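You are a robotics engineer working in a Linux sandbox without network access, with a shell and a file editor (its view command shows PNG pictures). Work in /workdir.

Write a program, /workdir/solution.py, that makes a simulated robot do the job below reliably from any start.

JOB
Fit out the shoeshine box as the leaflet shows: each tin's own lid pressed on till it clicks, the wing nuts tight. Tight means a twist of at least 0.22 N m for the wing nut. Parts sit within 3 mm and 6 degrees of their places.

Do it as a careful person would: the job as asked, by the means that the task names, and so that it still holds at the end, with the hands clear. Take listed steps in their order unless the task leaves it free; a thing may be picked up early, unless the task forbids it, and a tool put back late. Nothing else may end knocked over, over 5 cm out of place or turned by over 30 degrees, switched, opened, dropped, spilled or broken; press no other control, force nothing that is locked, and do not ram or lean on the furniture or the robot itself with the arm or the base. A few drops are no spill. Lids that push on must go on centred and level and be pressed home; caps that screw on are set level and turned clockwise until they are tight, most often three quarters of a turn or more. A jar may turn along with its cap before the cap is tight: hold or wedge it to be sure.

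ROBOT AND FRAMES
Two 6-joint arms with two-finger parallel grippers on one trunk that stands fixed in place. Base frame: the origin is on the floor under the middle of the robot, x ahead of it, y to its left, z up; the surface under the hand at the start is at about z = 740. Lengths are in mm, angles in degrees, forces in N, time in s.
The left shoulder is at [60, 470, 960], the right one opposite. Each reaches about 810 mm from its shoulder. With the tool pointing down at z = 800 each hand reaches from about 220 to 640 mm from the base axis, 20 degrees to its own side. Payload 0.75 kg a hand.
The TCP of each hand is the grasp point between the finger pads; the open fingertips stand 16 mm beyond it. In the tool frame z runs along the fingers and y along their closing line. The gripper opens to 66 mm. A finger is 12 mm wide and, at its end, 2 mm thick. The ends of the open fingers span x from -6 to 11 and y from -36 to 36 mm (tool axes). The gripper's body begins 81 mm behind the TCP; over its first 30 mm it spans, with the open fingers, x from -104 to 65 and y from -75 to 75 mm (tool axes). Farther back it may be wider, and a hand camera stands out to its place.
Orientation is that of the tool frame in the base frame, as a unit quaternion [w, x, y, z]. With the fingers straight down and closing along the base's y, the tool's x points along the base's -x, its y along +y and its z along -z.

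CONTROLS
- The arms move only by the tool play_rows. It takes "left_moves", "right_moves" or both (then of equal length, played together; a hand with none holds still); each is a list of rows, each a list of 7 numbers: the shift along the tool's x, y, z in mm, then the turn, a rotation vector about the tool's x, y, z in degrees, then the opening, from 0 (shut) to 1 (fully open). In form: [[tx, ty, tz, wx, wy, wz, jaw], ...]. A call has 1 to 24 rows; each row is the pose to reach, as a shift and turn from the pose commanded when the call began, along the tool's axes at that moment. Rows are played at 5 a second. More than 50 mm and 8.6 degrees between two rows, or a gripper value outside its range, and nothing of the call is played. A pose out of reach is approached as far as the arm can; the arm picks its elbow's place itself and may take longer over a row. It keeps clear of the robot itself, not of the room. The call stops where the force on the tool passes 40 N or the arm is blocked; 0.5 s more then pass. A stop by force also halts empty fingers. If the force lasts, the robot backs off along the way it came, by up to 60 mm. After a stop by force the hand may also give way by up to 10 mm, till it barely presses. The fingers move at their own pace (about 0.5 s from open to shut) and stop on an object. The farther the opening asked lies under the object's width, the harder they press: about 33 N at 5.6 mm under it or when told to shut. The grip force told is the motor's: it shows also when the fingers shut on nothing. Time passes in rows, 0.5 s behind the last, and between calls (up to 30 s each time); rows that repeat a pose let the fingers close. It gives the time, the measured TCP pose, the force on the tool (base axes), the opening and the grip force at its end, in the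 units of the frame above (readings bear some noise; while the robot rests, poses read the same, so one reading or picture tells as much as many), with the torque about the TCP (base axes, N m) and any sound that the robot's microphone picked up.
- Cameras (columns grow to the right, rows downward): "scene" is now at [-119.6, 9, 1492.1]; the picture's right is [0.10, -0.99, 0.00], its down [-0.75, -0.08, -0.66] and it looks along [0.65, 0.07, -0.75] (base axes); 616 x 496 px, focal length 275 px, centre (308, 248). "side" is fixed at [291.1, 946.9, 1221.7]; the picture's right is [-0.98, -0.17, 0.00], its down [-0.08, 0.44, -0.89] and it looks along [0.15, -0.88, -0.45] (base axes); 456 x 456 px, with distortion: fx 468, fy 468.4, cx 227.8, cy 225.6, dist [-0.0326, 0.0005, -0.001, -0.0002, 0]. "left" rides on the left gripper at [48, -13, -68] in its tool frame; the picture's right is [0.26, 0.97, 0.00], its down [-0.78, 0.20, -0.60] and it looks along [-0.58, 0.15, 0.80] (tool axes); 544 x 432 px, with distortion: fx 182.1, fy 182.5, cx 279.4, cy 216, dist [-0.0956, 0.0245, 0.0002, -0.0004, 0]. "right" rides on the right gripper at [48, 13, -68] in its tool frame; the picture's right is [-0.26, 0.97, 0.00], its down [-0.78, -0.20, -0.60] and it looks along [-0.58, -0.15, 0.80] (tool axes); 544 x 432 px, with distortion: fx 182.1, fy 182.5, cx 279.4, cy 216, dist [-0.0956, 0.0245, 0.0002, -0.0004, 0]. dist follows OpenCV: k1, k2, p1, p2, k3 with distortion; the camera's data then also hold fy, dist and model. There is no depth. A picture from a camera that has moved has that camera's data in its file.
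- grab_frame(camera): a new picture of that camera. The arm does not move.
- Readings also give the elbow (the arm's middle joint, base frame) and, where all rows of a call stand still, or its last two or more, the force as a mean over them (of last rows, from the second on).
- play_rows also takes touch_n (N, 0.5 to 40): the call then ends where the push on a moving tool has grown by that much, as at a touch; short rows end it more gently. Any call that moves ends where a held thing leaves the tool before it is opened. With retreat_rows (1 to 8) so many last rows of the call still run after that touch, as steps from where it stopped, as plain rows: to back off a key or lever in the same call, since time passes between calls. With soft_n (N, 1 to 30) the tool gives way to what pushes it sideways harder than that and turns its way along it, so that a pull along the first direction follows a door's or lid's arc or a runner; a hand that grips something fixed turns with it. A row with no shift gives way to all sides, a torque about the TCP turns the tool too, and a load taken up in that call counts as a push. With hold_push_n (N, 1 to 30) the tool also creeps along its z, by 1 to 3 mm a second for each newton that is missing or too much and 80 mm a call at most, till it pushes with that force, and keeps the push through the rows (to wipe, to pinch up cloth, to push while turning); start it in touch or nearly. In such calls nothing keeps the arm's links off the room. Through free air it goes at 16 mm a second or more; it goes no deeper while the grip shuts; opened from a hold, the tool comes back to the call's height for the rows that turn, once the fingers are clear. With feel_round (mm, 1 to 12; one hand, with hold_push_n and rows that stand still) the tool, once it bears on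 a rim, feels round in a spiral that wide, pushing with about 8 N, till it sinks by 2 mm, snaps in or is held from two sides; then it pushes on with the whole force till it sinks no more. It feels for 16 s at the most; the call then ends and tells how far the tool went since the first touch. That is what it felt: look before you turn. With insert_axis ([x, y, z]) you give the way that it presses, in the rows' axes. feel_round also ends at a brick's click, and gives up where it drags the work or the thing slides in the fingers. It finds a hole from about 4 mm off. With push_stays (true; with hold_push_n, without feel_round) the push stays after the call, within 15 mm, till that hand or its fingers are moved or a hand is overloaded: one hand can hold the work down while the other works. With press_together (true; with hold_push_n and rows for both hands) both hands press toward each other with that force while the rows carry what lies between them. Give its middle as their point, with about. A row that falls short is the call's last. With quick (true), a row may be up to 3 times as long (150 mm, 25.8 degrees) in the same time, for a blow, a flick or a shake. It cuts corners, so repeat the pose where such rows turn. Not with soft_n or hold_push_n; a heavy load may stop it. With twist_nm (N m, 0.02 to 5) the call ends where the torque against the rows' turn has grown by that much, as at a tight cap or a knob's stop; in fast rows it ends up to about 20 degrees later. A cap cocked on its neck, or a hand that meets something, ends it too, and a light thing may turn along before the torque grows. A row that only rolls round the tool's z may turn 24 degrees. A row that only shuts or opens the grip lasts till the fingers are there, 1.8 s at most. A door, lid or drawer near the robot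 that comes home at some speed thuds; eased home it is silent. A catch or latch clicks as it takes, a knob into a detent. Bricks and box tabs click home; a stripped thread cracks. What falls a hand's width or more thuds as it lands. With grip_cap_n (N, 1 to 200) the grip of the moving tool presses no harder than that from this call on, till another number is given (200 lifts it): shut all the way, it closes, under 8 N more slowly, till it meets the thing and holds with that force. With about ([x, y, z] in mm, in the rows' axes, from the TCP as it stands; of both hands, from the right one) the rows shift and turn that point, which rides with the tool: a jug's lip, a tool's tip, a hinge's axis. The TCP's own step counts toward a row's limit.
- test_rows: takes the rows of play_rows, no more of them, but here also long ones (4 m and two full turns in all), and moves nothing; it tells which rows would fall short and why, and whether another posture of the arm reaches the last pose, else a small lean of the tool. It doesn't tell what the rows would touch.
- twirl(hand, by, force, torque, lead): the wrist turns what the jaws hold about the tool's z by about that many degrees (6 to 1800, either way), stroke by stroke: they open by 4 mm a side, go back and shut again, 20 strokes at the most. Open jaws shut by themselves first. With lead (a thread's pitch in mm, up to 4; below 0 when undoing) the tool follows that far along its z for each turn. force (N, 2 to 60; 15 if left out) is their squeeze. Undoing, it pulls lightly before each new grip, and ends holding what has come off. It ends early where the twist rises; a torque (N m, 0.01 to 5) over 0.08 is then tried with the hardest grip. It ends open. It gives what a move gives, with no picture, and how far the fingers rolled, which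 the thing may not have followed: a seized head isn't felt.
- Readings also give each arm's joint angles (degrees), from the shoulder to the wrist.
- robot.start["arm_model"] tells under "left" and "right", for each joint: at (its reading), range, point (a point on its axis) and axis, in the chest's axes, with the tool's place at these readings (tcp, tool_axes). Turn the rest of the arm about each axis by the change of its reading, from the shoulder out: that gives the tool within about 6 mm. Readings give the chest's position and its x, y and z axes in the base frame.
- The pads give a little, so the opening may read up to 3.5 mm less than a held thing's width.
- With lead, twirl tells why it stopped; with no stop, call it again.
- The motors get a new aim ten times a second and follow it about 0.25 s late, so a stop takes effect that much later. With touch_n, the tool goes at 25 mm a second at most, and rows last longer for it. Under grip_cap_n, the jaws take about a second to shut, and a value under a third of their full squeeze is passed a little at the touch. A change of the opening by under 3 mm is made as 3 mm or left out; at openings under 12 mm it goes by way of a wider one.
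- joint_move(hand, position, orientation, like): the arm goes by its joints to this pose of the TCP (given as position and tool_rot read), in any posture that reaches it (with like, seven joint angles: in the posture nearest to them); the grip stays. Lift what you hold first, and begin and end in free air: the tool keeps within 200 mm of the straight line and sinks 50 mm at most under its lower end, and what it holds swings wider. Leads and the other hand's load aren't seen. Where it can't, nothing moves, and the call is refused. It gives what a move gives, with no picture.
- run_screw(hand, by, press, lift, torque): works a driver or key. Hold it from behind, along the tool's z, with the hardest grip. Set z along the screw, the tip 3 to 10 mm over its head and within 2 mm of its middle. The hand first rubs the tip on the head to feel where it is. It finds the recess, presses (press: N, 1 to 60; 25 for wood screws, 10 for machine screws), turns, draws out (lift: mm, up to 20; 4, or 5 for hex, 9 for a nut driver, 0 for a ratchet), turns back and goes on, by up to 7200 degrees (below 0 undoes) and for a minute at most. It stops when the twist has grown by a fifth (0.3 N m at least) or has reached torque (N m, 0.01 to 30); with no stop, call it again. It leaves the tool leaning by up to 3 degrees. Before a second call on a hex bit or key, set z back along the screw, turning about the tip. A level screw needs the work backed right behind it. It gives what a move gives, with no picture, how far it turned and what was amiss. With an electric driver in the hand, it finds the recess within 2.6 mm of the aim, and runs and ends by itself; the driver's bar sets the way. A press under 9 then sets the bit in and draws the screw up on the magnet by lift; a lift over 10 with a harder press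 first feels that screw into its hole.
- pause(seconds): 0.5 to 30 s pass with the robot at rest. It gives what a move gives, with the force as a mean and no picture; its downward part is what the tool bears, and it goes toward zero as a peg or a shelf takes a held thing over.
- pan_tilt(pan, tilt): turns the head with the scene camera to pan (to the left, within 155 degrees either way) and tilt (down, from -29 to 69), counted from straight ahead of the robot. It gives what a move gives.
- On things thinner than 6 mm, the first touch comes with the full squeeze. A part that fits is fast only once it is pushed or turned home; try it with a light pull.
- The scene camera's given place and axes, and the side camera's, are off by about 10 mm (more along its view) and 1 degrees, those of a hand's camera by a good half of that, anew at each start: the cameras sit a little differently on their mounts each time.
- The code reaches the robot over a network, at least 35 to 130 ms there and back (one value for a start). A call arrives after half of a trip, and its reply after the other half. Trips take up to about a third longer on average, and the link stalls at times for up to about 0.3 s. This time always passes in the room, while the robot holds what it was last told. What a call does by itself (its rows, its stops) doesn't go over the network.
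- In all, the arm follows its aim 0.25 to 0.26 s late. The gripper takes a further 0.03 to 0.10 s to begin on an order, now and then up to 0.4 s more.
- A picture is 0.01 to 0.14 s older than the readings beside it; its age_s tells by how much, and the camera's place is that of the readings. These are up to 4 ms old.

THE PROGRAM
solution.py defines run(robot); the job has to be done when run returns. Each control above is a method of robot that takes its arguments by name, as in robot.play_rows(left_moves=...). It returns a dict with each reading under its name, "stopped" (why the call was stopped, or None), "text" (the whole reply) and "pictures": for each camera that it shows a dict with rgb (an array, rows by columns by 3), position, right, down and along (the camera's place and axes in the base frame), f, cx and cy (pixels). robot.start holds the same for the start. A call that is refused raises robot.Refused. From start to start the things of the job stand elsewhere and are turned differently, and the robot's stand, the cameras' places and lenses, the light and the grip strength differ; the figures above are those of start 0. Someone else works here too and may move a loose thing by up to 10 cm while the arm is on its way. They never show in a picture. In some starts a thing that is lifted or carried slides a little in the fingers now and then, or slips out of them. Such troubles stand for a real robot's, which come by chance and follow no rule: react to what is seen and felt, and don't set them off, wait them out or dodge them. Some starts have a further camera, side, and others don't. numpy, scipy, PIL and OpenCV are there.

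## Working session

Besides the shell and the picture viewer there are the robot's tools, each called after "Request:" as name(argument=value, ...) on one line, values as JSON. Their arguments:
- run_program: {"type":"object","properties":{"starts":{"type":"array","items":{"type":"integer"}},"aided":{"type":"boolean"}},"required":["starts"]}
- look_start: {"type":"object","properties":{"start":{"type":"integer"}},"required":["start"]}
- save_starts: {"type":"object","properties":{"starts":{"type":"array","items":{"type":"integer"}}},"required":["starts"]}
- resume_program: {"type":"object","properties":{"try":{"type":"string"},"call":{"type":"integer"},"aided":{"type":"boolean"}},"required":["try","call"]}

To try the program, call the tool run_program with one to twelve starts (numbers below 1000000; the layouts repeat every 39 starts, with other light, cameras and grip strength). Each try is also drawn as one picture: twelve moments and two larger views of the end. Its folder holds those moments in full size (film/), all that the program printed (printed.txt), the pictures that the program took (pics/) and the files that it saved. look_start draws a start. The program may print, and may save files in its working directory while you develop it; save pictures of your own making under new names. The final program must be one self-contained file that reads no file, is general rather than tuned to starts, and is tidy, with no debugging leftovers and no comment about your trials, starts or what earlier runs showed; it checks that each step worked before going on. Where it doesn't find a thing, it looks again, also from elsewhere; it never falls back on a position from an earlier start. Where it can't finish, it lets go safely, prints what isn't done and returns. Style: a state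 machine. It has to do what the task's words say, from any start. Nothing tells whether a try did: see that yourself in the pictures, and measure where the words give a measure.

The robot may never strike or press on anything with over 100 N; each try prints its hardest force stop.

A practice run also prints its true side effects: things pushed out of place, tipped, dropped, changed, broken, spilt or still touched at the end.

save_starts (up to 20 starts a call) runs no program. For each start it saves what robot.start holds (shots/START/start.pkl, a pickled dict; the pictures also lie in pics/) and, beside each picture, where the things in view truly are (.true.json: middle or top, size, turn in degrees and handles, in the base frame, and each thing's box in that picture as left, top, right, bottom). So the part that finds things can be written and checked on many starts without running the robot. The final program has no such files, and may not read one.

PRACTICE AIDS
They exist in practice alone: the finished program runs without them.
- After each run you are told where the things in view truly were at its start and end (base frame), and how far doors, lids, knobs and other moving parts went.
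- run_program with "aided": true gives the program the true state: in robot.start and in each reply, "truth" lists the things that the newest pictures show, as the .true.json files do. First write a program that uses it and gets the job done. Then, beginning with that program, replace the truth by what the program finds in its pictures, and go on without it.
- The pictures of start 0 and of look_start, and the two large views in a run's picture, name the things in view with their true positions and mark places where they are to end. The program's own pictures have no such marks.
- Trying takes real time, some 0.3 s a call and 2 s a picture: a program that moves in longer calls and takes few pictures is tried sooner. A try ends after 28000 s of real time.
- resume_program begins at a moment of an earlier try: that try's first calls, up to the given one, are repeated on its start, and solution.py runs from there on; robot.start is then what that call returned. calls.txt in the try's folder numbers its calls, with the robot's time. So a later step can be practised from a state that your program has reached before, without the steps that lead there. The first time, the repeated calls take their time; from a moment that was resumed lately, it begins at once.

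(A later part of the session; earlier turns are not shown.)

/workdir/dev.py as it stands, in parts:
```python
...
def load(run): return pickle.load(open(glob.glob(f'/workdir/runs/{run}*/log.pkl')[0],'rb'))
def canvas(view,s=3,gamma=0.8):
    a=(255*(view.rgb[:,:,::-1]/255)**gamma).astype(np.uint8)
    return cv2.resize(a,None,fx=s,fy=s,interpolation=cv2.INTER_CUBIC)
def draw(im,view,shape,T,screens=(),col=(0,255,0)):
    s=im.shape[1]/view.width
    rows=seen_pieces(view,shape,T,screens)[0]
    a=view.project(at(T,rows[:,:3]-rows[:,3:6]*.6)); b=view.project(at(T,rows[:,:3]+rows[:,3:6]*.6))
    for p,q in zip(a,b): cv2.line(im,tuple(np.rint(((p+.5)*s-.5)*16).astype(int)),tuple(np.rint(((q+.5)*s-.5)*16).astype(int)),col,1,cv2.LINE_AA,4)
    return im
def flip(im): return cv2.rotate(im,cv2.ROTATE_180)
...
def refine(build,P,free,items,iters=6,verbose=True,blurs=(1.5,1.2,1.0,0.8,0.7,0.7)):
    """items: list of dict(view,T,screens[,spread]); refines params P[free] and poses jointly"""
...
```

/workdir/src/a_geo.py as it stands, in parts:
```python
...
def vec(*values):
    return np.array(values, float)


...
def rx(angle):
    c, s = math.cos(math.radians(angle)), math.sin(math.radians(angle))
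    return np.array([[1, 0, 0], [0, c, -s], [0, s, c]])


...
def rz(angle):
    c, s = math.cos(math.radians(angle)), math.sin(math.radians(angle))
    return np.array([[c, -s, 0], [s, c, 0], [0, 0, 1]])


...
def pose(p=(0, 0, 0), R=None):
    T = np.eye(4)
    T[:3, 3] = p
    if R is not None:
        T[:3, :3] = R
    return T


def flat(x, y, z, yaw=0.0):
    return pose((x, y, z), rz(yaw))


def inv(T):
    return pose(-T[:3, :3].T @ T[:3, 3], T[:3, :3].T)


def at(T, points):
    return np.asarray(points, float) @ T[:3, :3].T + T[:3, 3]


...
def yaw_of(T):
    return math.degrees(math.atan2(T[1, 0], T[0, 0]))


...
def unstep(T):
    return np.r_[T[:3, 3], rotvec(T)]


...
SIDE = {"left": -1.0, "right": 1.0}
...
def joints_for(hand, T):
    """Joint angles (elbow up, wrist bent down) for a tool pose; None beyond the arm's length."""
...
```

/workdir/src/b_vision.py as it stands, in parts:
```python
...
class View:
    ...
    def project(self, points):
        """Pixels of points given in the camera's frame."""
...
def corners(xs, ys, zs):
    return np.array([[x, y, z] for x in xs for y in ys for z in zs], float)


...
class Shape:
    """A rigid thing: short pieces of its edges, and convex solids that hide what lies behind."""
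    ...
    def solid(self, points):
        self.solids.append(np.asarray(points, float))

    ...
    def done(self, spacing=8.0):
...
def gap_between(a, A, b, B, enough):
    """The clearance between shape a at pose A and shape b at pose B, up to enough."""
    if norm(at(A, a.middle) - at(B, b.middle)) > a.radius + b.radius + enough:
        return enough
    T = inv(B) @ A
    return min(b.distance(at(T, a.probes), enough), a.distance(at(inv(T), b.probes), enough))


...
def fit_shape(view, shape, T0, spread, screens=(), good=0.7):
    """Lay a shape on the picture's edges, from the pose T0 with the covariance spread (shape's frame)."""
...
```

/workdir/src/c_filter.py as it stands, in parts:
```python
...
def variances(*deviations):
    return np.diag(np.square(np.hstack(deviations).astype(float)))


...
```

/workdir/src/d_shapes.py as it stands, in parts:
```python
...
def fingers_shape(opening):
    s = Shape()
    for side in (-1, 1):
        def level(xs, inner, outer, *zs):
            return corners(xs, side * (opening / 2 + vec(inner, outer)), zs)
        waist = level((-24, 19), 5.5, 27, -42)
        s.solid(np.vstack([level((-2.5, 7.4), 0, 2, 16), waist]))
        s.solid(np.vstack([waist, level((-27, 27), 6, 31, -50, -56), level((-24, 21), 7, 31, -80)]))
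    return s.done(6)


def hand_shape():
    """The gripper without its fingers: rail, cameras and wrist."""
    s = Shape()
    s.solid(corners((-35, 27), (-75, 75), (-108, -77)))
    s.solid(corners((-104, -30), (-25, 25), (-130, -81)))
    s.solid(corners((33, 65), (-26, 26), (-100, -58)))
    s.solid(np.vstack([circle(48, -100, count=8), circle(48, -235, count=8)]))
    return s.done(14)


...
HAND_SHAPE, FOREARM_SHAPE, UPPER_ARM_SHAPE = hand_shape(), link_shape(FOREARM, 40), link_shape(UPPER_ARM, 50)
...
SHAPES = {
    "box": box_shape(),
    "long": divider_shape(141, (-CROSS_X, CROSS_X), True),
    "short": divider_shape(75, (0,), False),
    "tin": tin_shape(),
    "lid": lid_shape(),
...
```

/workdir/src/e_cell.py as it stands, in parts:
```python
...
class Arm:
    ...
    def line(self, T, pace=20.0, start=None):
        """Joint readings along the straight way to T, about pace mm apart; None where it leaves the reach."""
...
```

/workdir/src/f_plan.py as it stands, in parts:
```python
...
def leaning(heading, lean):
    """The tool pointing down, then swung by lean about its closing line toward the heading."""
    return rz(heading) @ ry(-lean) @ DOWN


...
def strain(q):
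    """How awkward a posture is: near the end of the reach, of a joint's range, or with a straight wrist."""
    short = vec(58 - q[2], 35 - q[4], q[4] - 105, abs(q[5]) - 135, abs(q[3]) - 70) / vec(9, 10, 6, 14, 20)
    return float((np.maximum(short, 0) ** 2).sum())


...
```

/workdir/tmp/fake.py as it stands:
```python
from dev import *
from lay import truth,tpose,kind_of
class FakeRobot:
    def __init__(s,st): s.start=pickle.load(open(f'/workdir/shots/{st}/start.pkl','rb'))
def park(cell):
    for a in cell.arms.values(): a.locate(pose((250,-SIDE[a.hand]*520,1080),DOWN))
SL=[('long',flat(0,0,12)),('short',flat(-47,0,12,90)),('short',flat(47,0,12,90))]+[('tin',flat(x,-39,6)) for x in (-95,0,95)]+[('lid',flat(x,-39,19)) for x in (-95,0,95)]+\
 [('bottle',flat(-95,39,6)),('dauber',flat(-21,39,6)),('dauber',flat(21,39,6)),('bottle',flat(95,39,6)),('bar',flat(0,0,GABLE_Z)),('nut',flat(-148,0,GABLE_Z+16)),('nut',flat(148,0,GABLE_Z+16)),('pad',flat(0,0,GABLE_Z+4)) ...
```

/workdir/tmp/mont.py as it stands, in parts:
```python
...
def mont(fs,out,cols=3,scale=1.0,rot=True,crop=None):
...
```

View /workdir/tmp/a.png

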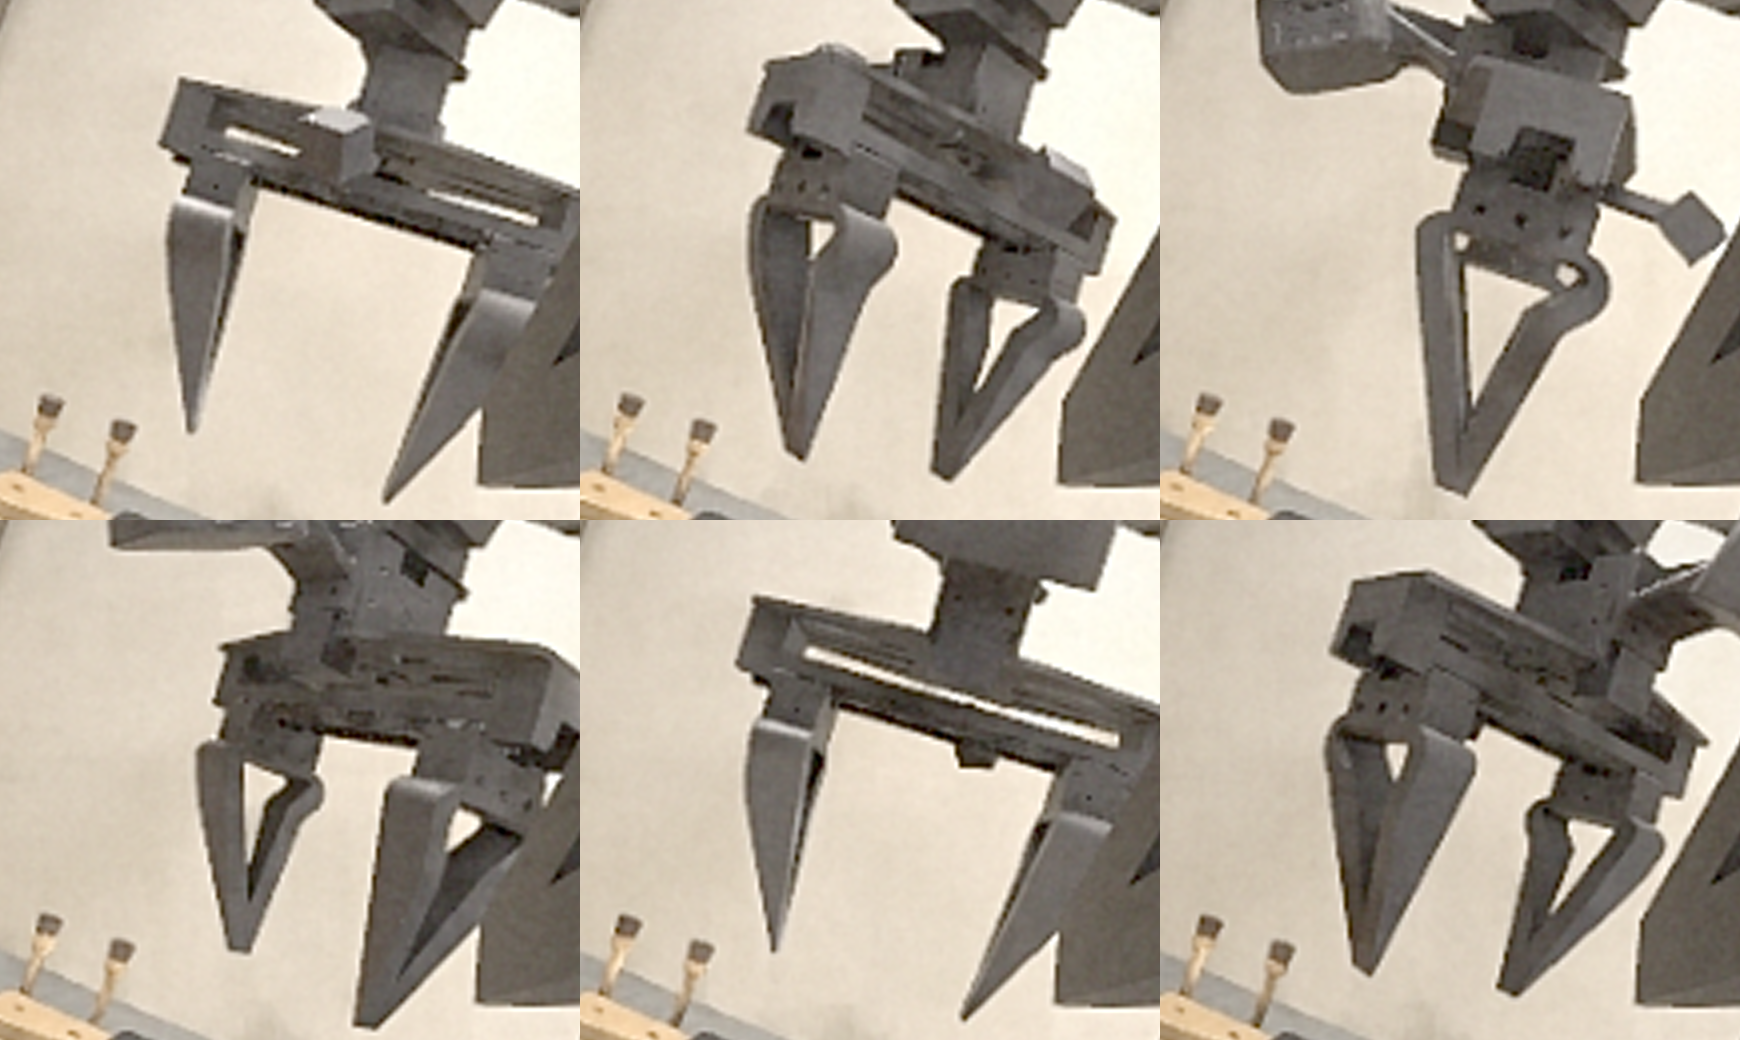

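```bash
cd /workdir && cat > tmp/g4.py <<'E'
from dev import *
out=pickle.load(open('tmp/mut.pkl','rb'))
def build(k0=23.3,zk=-31.6,k1=23.5,t=2.0,xm=-26.2,xp=16.8,zb=-56,ib=6.6,xb=26.4):
    s=Shape()
    for side in (-1,1):
        P=lambda x,y,z: vec(x,side*(33+y),z)
        xk=-2.5+(xm+2.5)*(16-zk)/65.6
        for a,b in ((P(-2.5,0,16),P(xm,ib,-49.6)),(P(-2.5,t,16),P(xk,k0,zk)),(P(xk,k0,zk),P(xm,k1,-49.6)),(P(7.4,t,16),P(xp,k0,zk)),(P(7.4,0,16),P(18.4,5.5,-39.3)),(P(-2.5,0,16),P(7.4,0,16)),
                    (P(xm,k1,-49.6),P(xm,k1,zb)),(P(xb,k1,-47.6),P(xb,k1,-54.6)),(P(xb,ib,-47.6),P(xb,ib,-54.6))): s.line(a,b,spacing=4)
        s.solid([P(-2.3,0.2,15.8),P(7.2,0.2,15.8),P(-2.3,1.8,15.8),P(7.2,1.8,15.8),P(-18,6,-32),P(16,6,-32),P(-18,21,-32),P(16,21,-32)])
    return s.done()
items=[]
for v,R,w in out:
    T=inv(v.read)@R; f=fit_shape(v,build(),T,variances([8]*3,[3]*3),good=.9); print(f.score,unstep(inv(T)@f.T)); items.append(dict(view=v,T=f.T))
P=refine(build,dict(k0=23.3,zk=-31.6,k1=23.5,t=2.0,xm=-26.2,xp=16.8,xb=26.4),['k0','k1','xm','xp','xb'],items)
ims=[]
for I in items[:6]:
    v,T=I['view'],I['T']; c=v.project(at(T,(0,0,-30))); im=canvas(v,5,0.55)
    for sh in (fingers_shape(66),HAND_SHAPE):
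      for s in sh.solids:
        p=v.project(at(T,s)); H=p[ConvexHull(p).vertices]; cv2.polylines(im,[np.rint(((H+.5)*5-.5)*16).astype(np.int32)],True,(0,0,255),1,cv2.LINE_AA,4)
    draw(im,v,build(**P),T)
    im=flip(im); x,y=int((543-c[0])*5),int((431-c[1])*5); im=cv2.copyMakeBorder(im,400,400,400,400,0); ims.append(im[y+400-300:y+400+240,x+400-290:x+400+290])
mont(ims,'tmp/a.png',3,1,False)
E
./py tmp/g4.py
```

```text
0.7485669301011049 [  5.5  -14.89  18.56  -5.03  -0.2    0.79]
0.8111256548946536 [17.41 -4.56 18.57 -4.77 -1.71 -0.1 ]
0.6683337203312403 [ 15.03  -6.85 -13.16  -4.99  -1.78   0.94]
0.7643168725092596 [ 5.7  15.6  19.03  2.37 -4.57  1.77]
0.7803940436528216 [-6.33 14.97 17.42  5.05  1.57  1.1 ]
0.5870281486081624 [-10.75  12.13   4.15   1.33   4.08  -2.32]
0.8031786230835357 [-10.84   2.68   4.33   1.8    4.68   1.74]
score 0.727 k0=23.79(0.34) k1=23.01(0.38) xm=-25.46(0.56) xp=16.53(0.45) xb=25.58(0.52)
```

View /workdir/tmp/a.png

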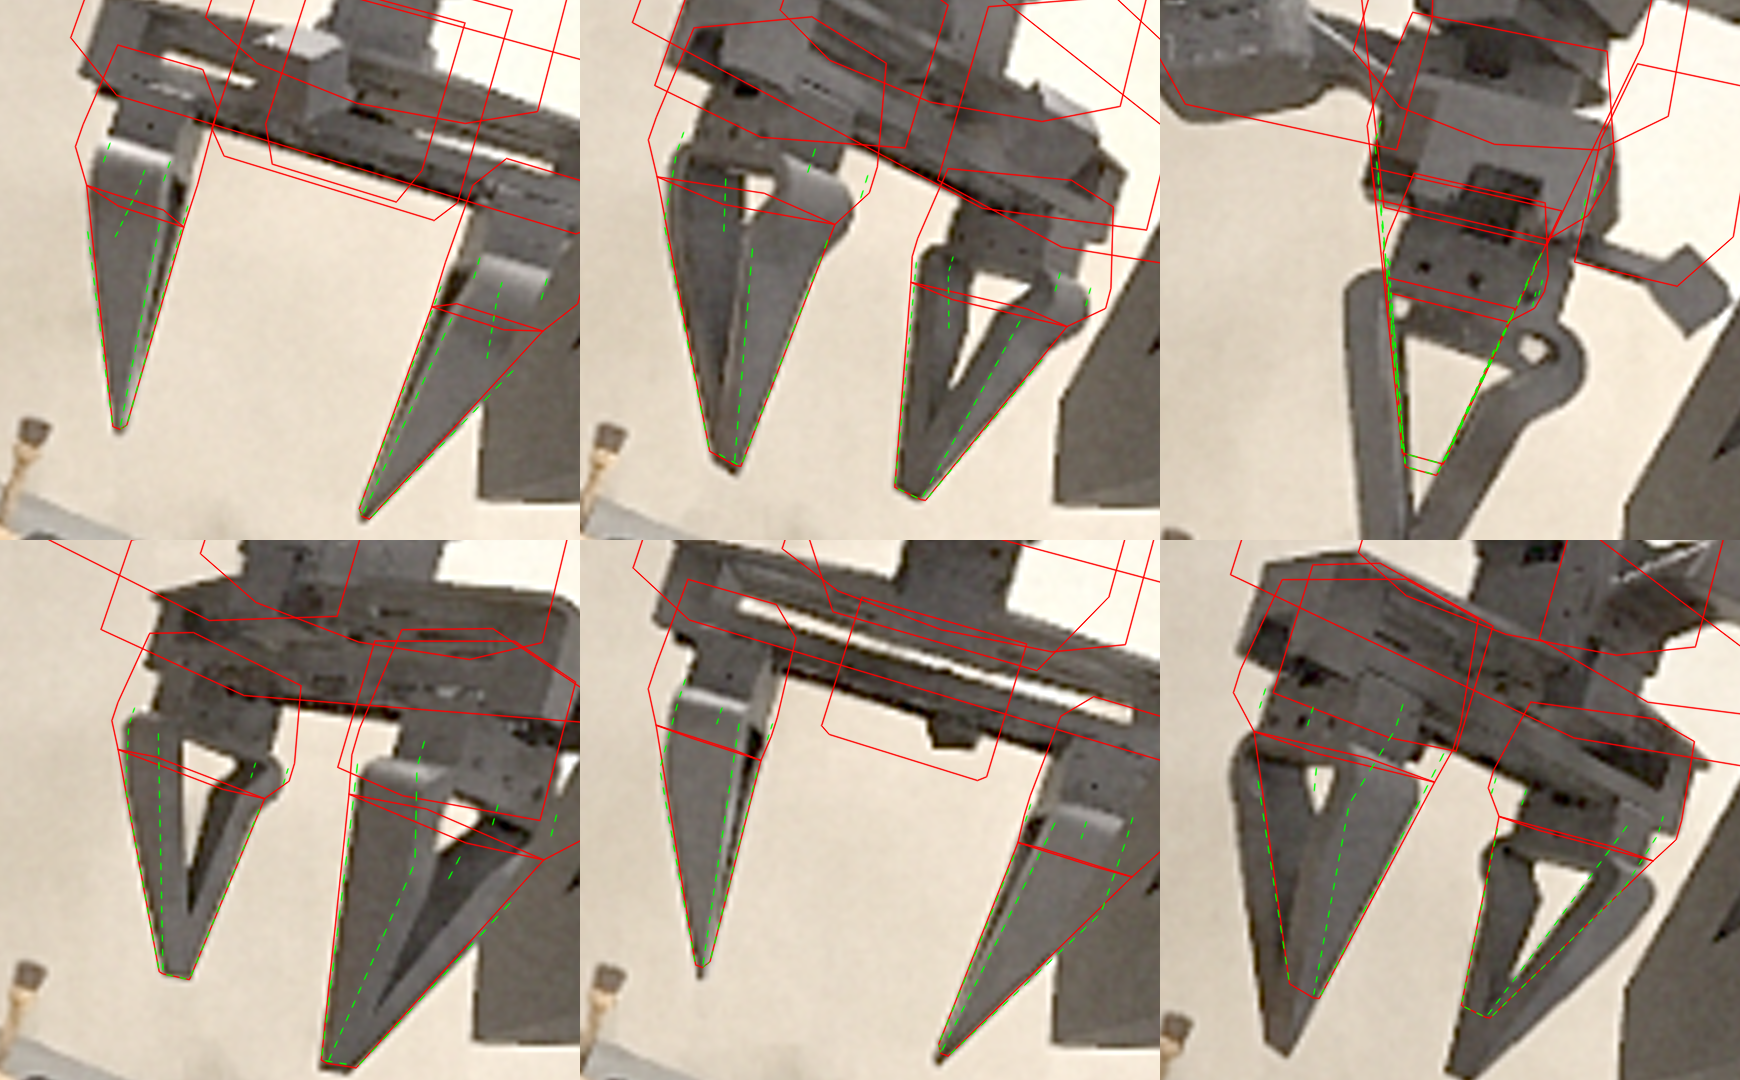

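```bash
cd /workdir && python3 - <<'E'
s=open('/workdir/src/d_shapes.py').read()
s=s.replace('''        waist = level((-24, 19), 5.5, 27, -42)
''','''        waist = level((-21.3, 17.8), 5.2, 24.8, -36)
''').replace("level((-27, 27), 6, 31, -50, -56), level((-24, 21), 7, 31, -80)","level((-26.5, 26.5), 6, 25.5, -48, -56), level((-19, 21), 7, 25, -80)")
s=s.replace("corners((33, 65), (-26, 26), (-100, -58))","corners((33, 64), (-25, 25), (-88, -59))").replace("corners((-35, 27), (-75, 75), (-108, -77))","corners((-35, 27), (-75, 75), (-108, -79))")
open('/workdir/src/d_shapes.py','w').write(s)
E
cat > tmp/p2.py <<'E'
from fake import *
ob=[(SHAPES['box'],np.eye(4))]+[(SHAPES[k],T) for k,T in SL[:3]]
def gap(T,w): return min(min(gap_between(fingers_shape(w),T,s,P,9),gap_between(HAND_SHAPE,T,s,P,14)-5) for s,P in ob)
for nm,z,w in (('tin',6+17,57),('lid',19+4.5,61)):
  for x in (-95,0):
    print(nm,x); hs=range(0,360,10); print('    ',' '.join('%3d'%h for h in hs))
    for lean in range(-30,31,10):
        print('%4d'%lean,' '.join('%3s'%(lambda g:'%.1f'%g if g>0 else '.')(gap(pose((x,-39,z),leaning(h,lean))@pose(-PINCH),w)) for h in hs))
E
./py tmp/p2.py
```

```text
tin -95
       0  10  20  30  40  50  60  70  80  90 100 110 120 130 140 150 160 170 180 190 200 210 220 230 240 250 260 270 280 290 300 310 320 330 340 350
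 -30   .   .   .   .   .   .   .   .   .   .   .   .   .   .   .   .   .   .   .   .   .   .   .   .   .   .   .   .   .   .   .   .   .   .   .   .
 -20   .   .   .   .   .   .   .   .   .   .   .   .   .   .   .   .   .   .   .   .   .   .   .   .   .   .   .   .   .   .   .   .   .   .   .   .
 -10   .   .   .   .   .   .   .   .   .   .   .   .   .   .   .   .   .   .   .   .   .   .   .   .   .   .   .   .   .   .   .   .   .   .   .   .
   0   .   .   .   .   .   .   .   .   .   .   .   .   .   .   .   .   .   .   .   .   .   .   .   .   .   .   .   .   .   .   .   .   .   .   .   .
  10   .   .   .   .   .   .   .   .   .   .   .   .   .   .   .   .   .   .   .   .   .   .   .   .   .   .   .   .   .   .   .   .   .   .   .   .
  20   .   .   .   .   .   .   .   .   .   .   .   .   .   .   .   .   .   .   .   .   .   .   .   .   .   .   .   .   .   .   .   .   .   .   .   .
  30   .   .   .   .   .   .   .   .   .   .   .   .   .   .   .   .   .   .   .   .   .   .   .   .   .   .   .   .   .   .   .   .   .   .   .   .
tin 0
       0  10  20  30  40  50  60  70  80  90 100 110 120 130 140 150 160 170 180 190 200 210 220 230 240 250 260 270 280 290 300 310 320 330 340 350
 -30   .   .   .   .   .   .   .   .   .   .   .   .   .   .   .   .   .   .   .   .   .   .   .   .   .   .   .   .   .   .   .   .   .   .   .   .
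 -20   .   .   .   .   .   .   .   .   .   .   .   .   .   .   .   .   .   .   .   .   .   .   .   .   .   .   .   .   .   .   .   .   .   .   .   .
 -10   .   .   .   .   .   .   .   .   . 0.9   .   .   .   .   .   .   .   .   .   .   .   .   .   .   .   .   . 0.9   .   .   .   .   .   .   .   .
   0   .   .   .   .   .   . 1.6 0.7 1.3 2.1 1.3 0.7 1.6   .   .   .   .   .   .   .   .   .   . 2.1 1.6 0.7 1.1 2.1 1.1 0.7 1.6 2.1   .   .   .   .
  10   .   .   .   .   . 1.2 1.4 0.3 0.4 1.7 0.4 0.3 1.4 1.2   .   .   .   .   .   .   .   .   .   . 1.6 0.7 0.6 1.8 0.6 0.7 1.6   .   .   .   .   .
  20   .   .   .   .   .   .   .   .   . 0.3   .   .   .   .   .   .   .   .   .   .   .   .   .   .   .   .   . 0.4   .   .   .   .   .   .   .   .
  30   .   .   .   .   .   .   .   .   .   .   .   .   .   .   .   .   .   .   .   .   .   .   .   .   .   .   .   .   .   .   .   .   .   .   .   .
lid -95
       0  10  20  30  40  50  60  70  80  90 100 110 120 130 140 150 160 170 180 190 200 210 220 230 240 250 260 270 280 290 300 310 320 330 340 350
 -30   .   .   .   .   .   .   .   .   .   .   .   .   .   .   .   .   .   .   .   .   .   .   .   .   .   .   .   .   .   .   .   .   .   .   .   .
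 -20   .   .   .   .   .   .   .   .   .   .   .   .   .   .   .   .   .   .   .   .   .   .   .   .   .   .   .   .   .   .   .   .   .   .   .   .
 -10   .   .   .   .   .   .   .   .   .   .   .   .   .   .   .   .   .   .   .   .   .   .   .   .   .   .   .   .   .   .   .   .   .   .   .   .
   0   .   .   .   .   .   .   .   .   .   .   .   .   .   .   .   .   .   .   .   .   .   .   .   .   .   .   .   .   .   .   .   .   .   .   .   .
  10   .   .   .   .   .   .   .   .   .   .   .   .   .   .   .   .   .   .   .   .   .   .   .   .   .   .   .   .   .   .   .   .   .   .   .   .
  20   .   .   .   .   .   .   .   .   .   .   .   .   .   .   .   .   .   .   .   .   .   .   .   .   .   .   .   .   .   .   .   .   .   .   .   .
  30   .   .   .   .   .   .   .   .   .   .   .   .   .   .   .   .   .   .   .   .   .   .   .   .   .   .   .   .   .   .   .   .   .   .   .   .
lid 0
       0  10  20  30  40  50  60  70  80  90 100 110 120 130 140 150 160 170 180 190 200 210 220 230 240 250 260 270 280 290 300 310 320 330 340 350
 -30   .   .   .   .   .   .   .   .   .   .   .   .   .   .   .   .   .   .   .   .   .   .   .   .   .   .   .   .   .   .   .   .   .   .   .   .
 -20   .   .   .   .   .   .   .   .   .   .   .   .   .   .   .   .   .   .   .   .   .   .   .   .   .   .   .   .   .   .   .   .   .   .   .   .
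 -10   .   .   .   .   .   .   .   .   .   .   .   .   .   .   .   .   .   .   .   .   .   .   .   .   .   .   . 0.0   .   .   .   .   .   .   .   .
   0   .   .   .   .   .   .   .   .   . 0.8   .   .   .   .   .   .   .   .   .   .   .   .   . 0.8   .   .   . 0.8   .   .   . 0.8   .   .   .   .
  10   .   .   .   .   . 0.9   .   .   . 0.1   .   .   . 0.9   .   .   .   .   .   .   .   .   .   .   .   .   . 0.2   .   .   .   .   .   .   .   .
  20   .   .   .   .   .   .   .   .   .   .   .   .   .   .   .   .   .   .   .   .   .   .   .   .   .   .   .   .   .   .   .   .   .   .   .   .
  30   .   .   .   .   .   .   .   .   .   .   .   .   .   .   .   .   .   .   .   .   .   .   .   .   .   .   .   .   .   .   .   .   .   .   .   .
```

```bash
cd /workdir && cat > tmp/p2.py <<'E'
from fake import *
ob=[(SHAPES['box'],np.eye(4))]+[(SHAPES[k],T) for k,T in SL[:3]]
def gap(T,w): return min(gap_between(fingers_shape(w),T,s,P,9) for s,P in ob),min(gap_between(HAND_SHAPE,T,s,P,9) for s,P in ob)
for nm,z,w,phi in (('tin',6+17,57,0),('tin',6+14,57,8),('lid',19+4.5,61,0),('lid',19+4.5,61,5)):
    print(nm,phi); hs=list(range(40,141,10))+list(range(220,321,10)); print('    ',' '.join('%7d'%h for h in hs))
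    for lean in range(-30,31,10):
        print('%4d'%lean,' '.join('%4.1f/%2.0f'%gap(pose((-95,-39,z),rz(h)@rx(phi if h<180 else -phi)@leaning(0,lean))@pose(-PINCH),w) for h in hs))
E
./py tmp/p2.py
```

```text
tin 0
          40      50      60      70      80      90     100     110     120     130     140     220     230     240     250     260     270     280     290     300     310     320
 -30 -6.7/ 8 -6.3/ 6 -6.3/-4 -6.7/-8 -4.4/-13 -5.5/-12 -4.7/-14 -4.8/-13 -6.4/-19 -9.6/-28 -9.1/-30 -4.9/-6 -7.2/-2 -9.6/ 3 -9.2/ 9 -8.6/ 9 -4.7/ 9 -4.8/ 9 -6.7/ 9 -6.1/ 9 -5.8/ 9 -6.0/ 9
 -20 -4.7/ 6 -5.6/-3 -5.6/-6 -3.1/-10 -4.8/-14 -5.5/-14 -4.8/-14 -8.8/-14 -8.7/-19 -9.6/-26 -9.1/-27 -4.8/-12 -7.2/-9 -9.6/-6 -9.4/ 2 -8.6/ 6 -5.8/ 9 -3.9/ 9 -2.7/ 9 -2.8/ 9 -3.2/ 7 -5.3/ 7
 -10 -4.4/-3 -1.8/-5 -4.8/-12 -4.8/-14 -4.8/-13 -5.8/-12 -6.5/-12 -8.8/-12 -8.7/-16 -9.6/-17 -7.0/-17 -4.8/-13 -4.7/-11 -9.2/-7 -9.4/-5 -8.6/-4 -5.8/ 3 -6.0/ 9 -4.4/ 8 -0.4/ 3 -0.6/-2 -3.2/-5
   0 -4.8/-11 -4.9/-12 -4.8/-12 -6.1/-13 -7.9/-11 -5.8/-6 -6.5/-6 -8.4/-6 -8.5/-4 -5.5/-12 -2.2/-24 -4.8/-13 -4.9/-12 -4.6/-12 -8.3/-9 -7.9/-6 -5.8/-6 -6.5/-3 -7.5/ 1 -6.6/-4 -0.4/-7 -1.2/-8
  10 -4.9/-13 -4.9/-11 -9.2/-11 -9.4/-5 -8.6/-4 -5.8/-2 -6.0/ 1 -6.2/ 7 -2.9/-1  1.2/-12 -1.1/-19 -3.3/-7 -4.6/-11 -4.8/-12 -4.9/-14 -5.3/-13 -5.8/-9 -6.5/-9 -8.8/-10 -8.7/-8 -9.6/-12 -5.6/-12
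  20 -4.6/-12 -7.2/-9 -9.2/-6 -9.4/-2 -8.6/ 1 -5.8/ 9 -4.9/ 9 -1.6/ 8 -1.4/-1 -1.6/-3 -2.9/-2 -4.7/ 0 -2.6/-3 -1.9/-10 -4.6/-13 -4.9/-14 -5.5/-14 -6.6/-14 -8.8/-14 -8.7/-17 -9.6/-23 -9.1/-26
  30 -4.7/-10 -7.2/-6 -9.6/-1 -9.2/ 5 -8.6/ 9 -5.6/ 9 -1.9/ 9 -3.2/ 9 -3.4/ 9 -3.9/ 9 -5.2/ 9 -4.7/ 6 -5.7/ 1 -6.3/-5 -3.6/-10 -4.0/-13 -5.5/-14 -4.8/-14 -4.8/-14 -8.7/-20 -9.6/-29 -9.1/-30
tin 8
          40      50      60      70      80      90     100     110     120     130     140     220     230     240     250     260     270     280     290     300     310     320
 -30 -7.7/ 8 -7.2/ 5 -7.7/ 3 -7.5/ 1 -6.9/-5 -6.9/-14 -6.6/-14 -5.1/-14 -7.0/-14 -6.9/-17 -8.9/-25 -8.8/-6 -9.4/-1 -9.8/ 7 -6.6/ 9 -6.9/ 9 -7.1/ 9 -6.3/ 9 -7.6/ 9 -7.7/ 9 -7.5/ 9 -7.5/ 9
 -20 -7.3/ 9 -6.8/ 6 -7.4/ 2 -7.2/-2 -6.4/-6 -6.3/-13 -4.9/-14 -5.2/-14 -6.9/-14 -6.9/-19 -8.9/-21 -8.8/-8 -9.5/-4 -9.8/-0 -6.5/ 4 -6.0/ 9 -6.2/ 9 -6.4/ 9 -7.5/ 9 -7.3/ 9 -7.6/ 9 -7.3/ 9
 -10 -2.9/ 4 -4.6/ 3 -5.4/ 1 -6.0/-2 -6.0/-5 -5.4/-10 -3.6/-11 -4.7/-9 -6.4/-9 -7.0/-16 -8.0/-21 -6.1/-6 -6.2/-4 -6.8/-2 -4.5/-0 -3.1/ 1 -4.9/ 5 -6.2/ 9 -6.3/ 9 -5.4/ 9 -4.0/ 7 -2.5/ 3
   0 -3.8/-1 -2.4/-1 -4.3/-1 -5.4/-1 -5.4/-4 -4.3/-1 -4.4/-1 -3.9/-2 -4.7/-2 -3.7/-6 -6.5/-9 -5.8/-2 -4.8/-1 -4.6/-1 -3.3/-1 -4.2/-1 -4.3/-1 -5.2/-1 -5.1/ 4 -4.5/ 5 -3.3/-3 -5.6/-5
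  10 -6.1/-6 -4.9/-4 -4.9/-2 -4.5/-0 -3.8/ 1 -4.9/ 3 -6.1/ 4 -6.0/ 8 -5.4/ 8 -3.7/ 3 -4.7/-7 -3.7/ 1 -3.2/ 3 -4.9/ 1 -6.0/-2 -6.0/-5 -4.9/-6 -3.8/-6 -4.8/-6 -4.5/-6 -4.7/-7 -6.6/-12
  20 -8.8/-8 -8.9/-4 -9.8/-0 -6.5/ 4 -2.8/ 6 -5.8/ 9 -6.4/ 9 -6.5/ 9 -5.7/ 9 -5.0/ 5 -3.4/-3 -4.0/ 8 -5.6/ 3 -5.2/ 2 -6.1/-2 -6.4/-6 -6.1/-10 -4.9/-12 -4.8/-12 -6.9/-12 -6.9/-13 -8.9/-19
  30 -8.8/-6 -9.4/-1 -9.8/ 4 -6.6/ 9 -6.7/ 9 -6.5/ 9 -6.3/ 9 -7.6/ 9 -7.7/ 9 -7.5/ 5 -7.5/ 5 -7.7/ 1 -7.2/ 6 -7.7/ 3 -7.5/-0 -6.9/-5 -6.9/-13 -4.8/-14 -5.1/-14 -7.0/-14 -6.9/-16 -8.9/-25
lid 0
          40      50      60      70      80      90     100     110     120     130     140     220     230     240     250     260     270     280     290     300     310     320
 -30 -4.9/ 8 -5.8/ 6 -6.5/-4 -6.2/-8 -6.1/-13 -7.5/-12 -4.9/-14 -6.4/-14 -7.0/-19 -9.2/-28 -9.7/-29 -5.0/-7 -7.5/-2 -9.5/ 3 -9.5/ 9 -9.1/ 9 -4.9/ 9 -6.0/ 9 -5.7/ 9 -5.7/ 9 -5.4/ 9 -4.7/ 9
 -20 -4.9/ 6 -4.5/-2 -4.8/-6 -4.9/-10 -4.9/-14 -7.5/-14 -4.9/-14 -9.5/-14 -9.5/-19 -9.2/-26 -9.7/-27 -5.1/-12 -7.5/-9 -9.5/-5 -9.5/ 2 -9.7/ 6 -7.8/ 9 -3.7/ 9 -4.3/ 9 -4.5/ 9 -4.8/ 7 -3.4/ 7
 -10 -5.0/-3 -3.2/-5 -4.8/-12 -4.9/-14 -4.9/-14 -7.8/-12 -8.5/-11 -9.5/-11 -9.5/-16 -8.4/-17 -6.6/-17 -4.9/-13 -4.8/-11 -7.3/-7 -9.6/-5 -9.7/-3 -7.8/ 3 -7.3/ 9 -4.1/ 8 -1.1/ 3 -1.5/-2 -3.8/-5
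   0 -4.5/-11 -4.5/-12 -4.9/-12 -7.2/-12 -9.1/-11 -7.8/-5 -8.5/-5 -9.5/-5 -9.2/-3 -5.3/-12 -2.1/-24 -4.7/-12 -4.9/-12 -4.8/-12 -8.6/-9 -9.8/-5 -7.8/-5 -8.5/-3 -9.5/ 1 -6.6/-4 -0.1/-7 -1.4/-8
  10 -4.9/-13 -4.6/-11 -7.2/-11 -9.5/-5 -9.7/-3 -7.8/-1 -8.0/ 1 -8.0/ 7 -3.7/-1  0.9/-12 -2.7/-18 -3.1/-7 -4.6/-12 -4.9/-12 -4.9/-14 -5.8/-14 -7.8/-9 -8.5/-9 -9.5/-9 -9.5/-8 -8.2/-12 -3.7/-13
  20 -4.9/-12 -7.5/-9 -9.5/-5 -9.5/-2 -9.7/ 2 -7.8/ 9 -6.2/ 9 -3.4/ 8 -0.9/-1 -1.2/-2 -4.4/-2 -4.9/ 1 -3.7/-2 -3.3/-9 -4.8/-13 -4.9/-14 -6.3/-14 -8.0/-14 -9.5/-14 -9.5/-17 -9.2/-23 -9.7/-26
  30 -5.0/-10 -7.5/-6 -9.5/-1 -9.5/ 5 -9.8/ 9 -6.8/ 9 -3.6/ 9 -4.9/ 9 -5.0/ 9 -5.3/ 9 -3.8/ 9 -4.9/ 6 -4.3/ 1 -4.7/-5 -4.4/-10 -4.8/-13 -7.5/-13 -4.9/-14 -5.1/-14 -9.6/-20 -9.2/-29 -9.7/-29
lid 5
          40      50      60      70      80      90     100     110     120     130     140     220     230     240     250     260     270     280     290     300     310     320
 -30 -5.7/ 9 -6.7/ 8 -5.7/ 3 -6.2/-3 -7.3/-9 -5.9/-13 -7.6/-14 -5.6/-14 -6.5/-14 -8.7/-20 -9.1/-29 -7.0/-6 -9.0/-1 -9.5/ 7 -9.7/ 9 -5.4/ 9 -6.1/ 9 -6.8/ 9 -6.2/ 9 -6.4/ 9 -6.2/ 9 -6.5/ 9
 -20 -5.2/ 8 -6.5/ 4 -5.7/-1 -5.7/-6 -6.3/-10 -3.9/-14 -7.0/-14 -4.9/-14 -7.8/-14 -8.7/-17 -9.2/-26 -7.4/-7 -9.0/-4 -9.5/-0 -9.7/ 3 -5.4/ 9 -4.1/ 9 -6.5/ 9 -5.4/ 9 -5.9/ 9 -6.2/ 9 -5.9/ 9
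 -10 -2.8/ 3 -1.9/-3 -2.7/-3 -3.7/-6 -3.7/-10 -3.0/-13 -4.8/-11 -4.9/-8 -7.8/-9 -8.7/-16 -8.0/-17 -4.9/-5 -7.2/-3 -9.5/-2 -9.3/ 0 -5.4/ 2 -2.7/ 5 -3.9/ 9 -4.1/ 9 -3.1/ 7 -1.4/ 3 -2.0/ 0
   0 -2.7/-4 -4.4/-3 -4.8/-3 -4.8/-6 -4.5/-8 -2.6/-1 -4.9/-1 -4.8/-1 -6.5/-2 -3.6/-3 -4.7/-14 -4.7/-4 -4.8/-3 -4.8/-3 -5.8/-5 -5.0/-0 -2.6/-1 -4.9/-1 -4.8/ 3 -4.9/ 1 -1.1/-5 -4.5/-6
  10 -4.8/-5 -6.8/-3 -8.7/-3 -7.8/-3 -5.4/ 2 -2.7/ 3 -4.2/ 4 -4.7/ 7 -3.1/ 8 -1.4/-3 -3.8/-13 -1.9/-3 -1.5/-3 -4.0/-3 -4.7/-6 -4.1/-10 -2.9/-8 -4.7/-6 -4.6/-5 -7.8/-6 -8.7/-9 -5.0/-13
  20 -5.2/-7 -9.0/-4 -9.5/-0 -9.7/ 3 -5.4/ 7 -3.0/ 9 -4.3/ 9 -4.4/ 9 -3.5/ 9 -2.1/-1 -2.1/-1 -3.2/ 8 -2.7/-2 -3.5/-3 -4.0/-6 -4.0/-10 -3.6/-14 -5.0/-12 -4.9/-11 -7.8/-12 -8.7/-15 -8.8/-22
  30 -7.0/-6 -9.0/-1 -9.5/ 4 -9.7/ 9 -5.4/ 9 -4.5/ 9 -6.7/ 9 -5.8/ 9 -6.4/ 9 -6.2/ 8 -6.5/ 8 -5.7/ 4 -6.7/ 7 -5.7/ 3 -5.6/-4 -6.6/-9 -4.3/-14 -6.7/-14 -4.9/-14 -7.8/-14 -8.7/-21 -9.1/-29
```

```bash
cd /workdir && cat > tmp/p3.py <<'E'
from fake import *
ob=[(SHAPES['box'],np.eye(4))]+[(SHAPES[k],T) for k,T in SL[:3]]
def gap(T,w):
    g=min(gap_between(HAND_SHAPE,T,s,P,9) for s,P in ob)-2
    return g if g<0 else min(g,min(gap_between(fingers_shape(w),T,s,P,9) for s,P in ob))
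tab={}
for nm,z,w in (('tin',6+18.5,57),('lid',19+4.5,61)):
  for x in (-95,0):
    rows=[]
    for h in range(0,360,5):
      for lean in range(-40,41,5):
        T=lambda up: pose((x,-39,z+up),leaning(h,lean))@pose(-PINCH)
        if gap(T(30),w)<1: continue
        lo,hi=-1,30
        while hi-lo>1:
            m=(lo+hi)//2
            if gap(T(m),w)>=1: hi=m
            else: lo=m
        rows.append((hi,h,lean,T(hi)))
    tab[nm,x]=sorted(rows,key=lambda r:r[0])
  tab[nm,95]=[(u,180-h,l,pose((95,-39,z+u),leaning(180-h,l))@pose(-PINCH)) for u,h,l,_ in tab[nm,-95]]
  print(nm,[r[:3] for r in tab[nm,-95][:30]])
pickle.dump(tab,open('tmp/tab.pkl','wb'))
E
cat > tmp/p4.py <<'E'
from fake import *
tab=pickle.load(open('tmp/tab.pkl','rb'))
for B in [flat(x,y,740,yaw) for yaw,y in ((-90,0),(-90,50),(-105,30),(-75,30),(90,0),(90,50),(75,30),(105,30)) for x in (420,460,500,530)]:
    s='%4d %4d %4d '%(B[0,3],B[1,3],yaw_of(B))
    for nm in ('tin','lid'):
        for x in (-95,0,95):
            s+=' |'
            for h in SIDE:
                r='  .'
                for u,hd,l,T in tab[nm,x]:
                    q=joints_for(h,B@T)
                    if q is not None and strain(q)<3: r='%3d'%u; break
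                s+=r
        s+='   '
    print(s)
E
time ./py tmp/p3.py; ./py tmp/p4.py
```

```text
tin [(6, 130, 20), (6, 135, 20), (6, 295, -15), (6, 300, -15), (6, 305, -15), (7, 115, 20), (7, 120, 20), (7, 125, 20), (7, 295, -20), (7, 305, -20), (8, 110, 25), (8, 115, 25), (8, 120, 25), (8, 125, 25), (8, 130, 25), (8, 135, 25), (9, 105, 30), (9, 115, 30), (9, 125, 30), (9, 285, -25), (9, 285, -20), (9, 290, -20), (9, 290, -15), (9, 295, -25), (9, 300, -20), (9, 305, -25), (9, 310, -20), (10, 130, 30), (10, 290, -25), (10, 295, -10)]
lid [(7, 130, 20), (7, 300, -15), (7, 305, -15), (8, 120, 20), (8, 125, 20), (8, 305, -20), (9, 120, 25), (9, 125, 25), (9, 130, 25), (9, 295, -15), (10, 125, 30), (11, 115, 25), (11, 130, 30), (11, 320, -15), (12, 105, 30), (12, 105, 35), (12, 110, 25), (12, 115, 20), (12, 120, 30), (12, 125, 35), (12, 135, 20), (12, 140, 20), (12, 145, 20), (13, 135, 25), (13, 140, 25), (13, 145, 25), (13, 290, -20), (13, 295, -20), (13, 300, -20), (13, 310, -20)]
 420    0  -90  |  6  6 |  0  0 |  6  6    |  7  9 |  0  0 |  9  7   
 460    0  -90  |  6  9 |  0  0 |  9  6    |  7 10 |  0  0 | 10  7   
 500    0  -90  |  6 11 |  1  1 | 11  6    |  7 12 |  4  4 | 12  7   
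 530    0  -90  |  6 13 |  3  3 | 13  6    |  7 17 |  7  7 | 17  7   
 420   50  -90  |  6 13 |  0  0 |  6  6    |  7 15 |  0  4 |  7  7   
 460   50  -90  |  6 16 |  0  2 |  6  6    |  7 17 |  0  6 |  7  7   
 500   50  -90  |  6  . |  0  8 |  6  6    |  7  . |  0 10 |  9  7   
 530   50  -90  |  6  . |  0  9 |  9  7    |  7  . |  3 12 | 10 11   
 420   30 -105  |  6 14 |  0  0 |  6  6    |  7 17 |  0  4 |  7  7   
 460   30 -105  |  6 19 |  0  2 |  6  6    |  7 20 |  0  6 |  7  7   
 500   30 -105  |  6  . |  0  8 |  6  6    |  7  . |  0 10 |  7  7   
 530   30 -105  |  6  . |  0  9 |  8  6    |  7  . |  3 12 |  9  9   
 420   30  -75  |  6  6 |  0  0 |  6  6    |  7  7 |  0  0 |  9  7   
 460   30  -75  |  6  9 |  0  0 |  9  6    |  7 10 |  0  3 | 10  7   
 500   30  -75  |  6 11 |  0  1 | 13  6    |  7 12 |  3  4 | 15  7   
 530   30  -75  |  6 13 |  2  3 | 16  6    |  7 17 |  5  7 | 17  7   
 420    0   90  | 14 11 |  0  0 | 11 14    | 17 14 |  4  4 | 14 17   
 460    0   90  | 20 11 |  3  3 | 11 20    | 21 14 |  8  8 | 14 21   
 500    0   90  |  . 12 |  9  9 | 12  .    |  . 15 | 11 11 | 15  .   
 530    0   90  |  . 14 | 12 12 | 14  .    |  . 17 | 16 16 | 17  .   
 420   50   90  | 11 12 |  0  8 |  6  .    | 14 14 |  0 11 |  7  .   
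 460   50   90  | 12 14 |  0 12 | 11  .    | 14 16 |  3 14 | 14  .   
 500   50   90  | 14 22 |  2 16 | 11  .    | 17  . |  6 18 | 14  .   
 530   50   90  |  .  . |  5  . | 12  .    |  .  . |  8  . | 14  .   
 420   30   75  | 12 10 |  0  6 | 11 23    | 14 14 |  3  8 | 14 24   
 460   30   75  | 12 12 |  0 10 | 11  .    | 14 15 |  3 13 | 14  .   
 500   30   75  | 14 22 |  3 14 | 12  .    | 17  . |  7 17 | 14  .   
 530   30   75  |  .  . |  7 17 | 12  .    |  .  . |  9 21 | 15  .   
 420   30  105  | 13 11 |  0  3 |  6 14    | 14 14 |  1  7 |  7 17   
 460   30  105  | 16 12 |  0  7 |  9  .    | 19 15 |  4  9 | 14  .   
 500   30  105  |  . 14 |  6 12 | 11  .    |  . 16 |  8 15 | 14  .   
 530   30  105  |  . 18 | 10  . | 12  .    |  . 20 | 13  . | 15  .   
real	0m22.502s
user	0m21.683s
sys	0m0.567s
```

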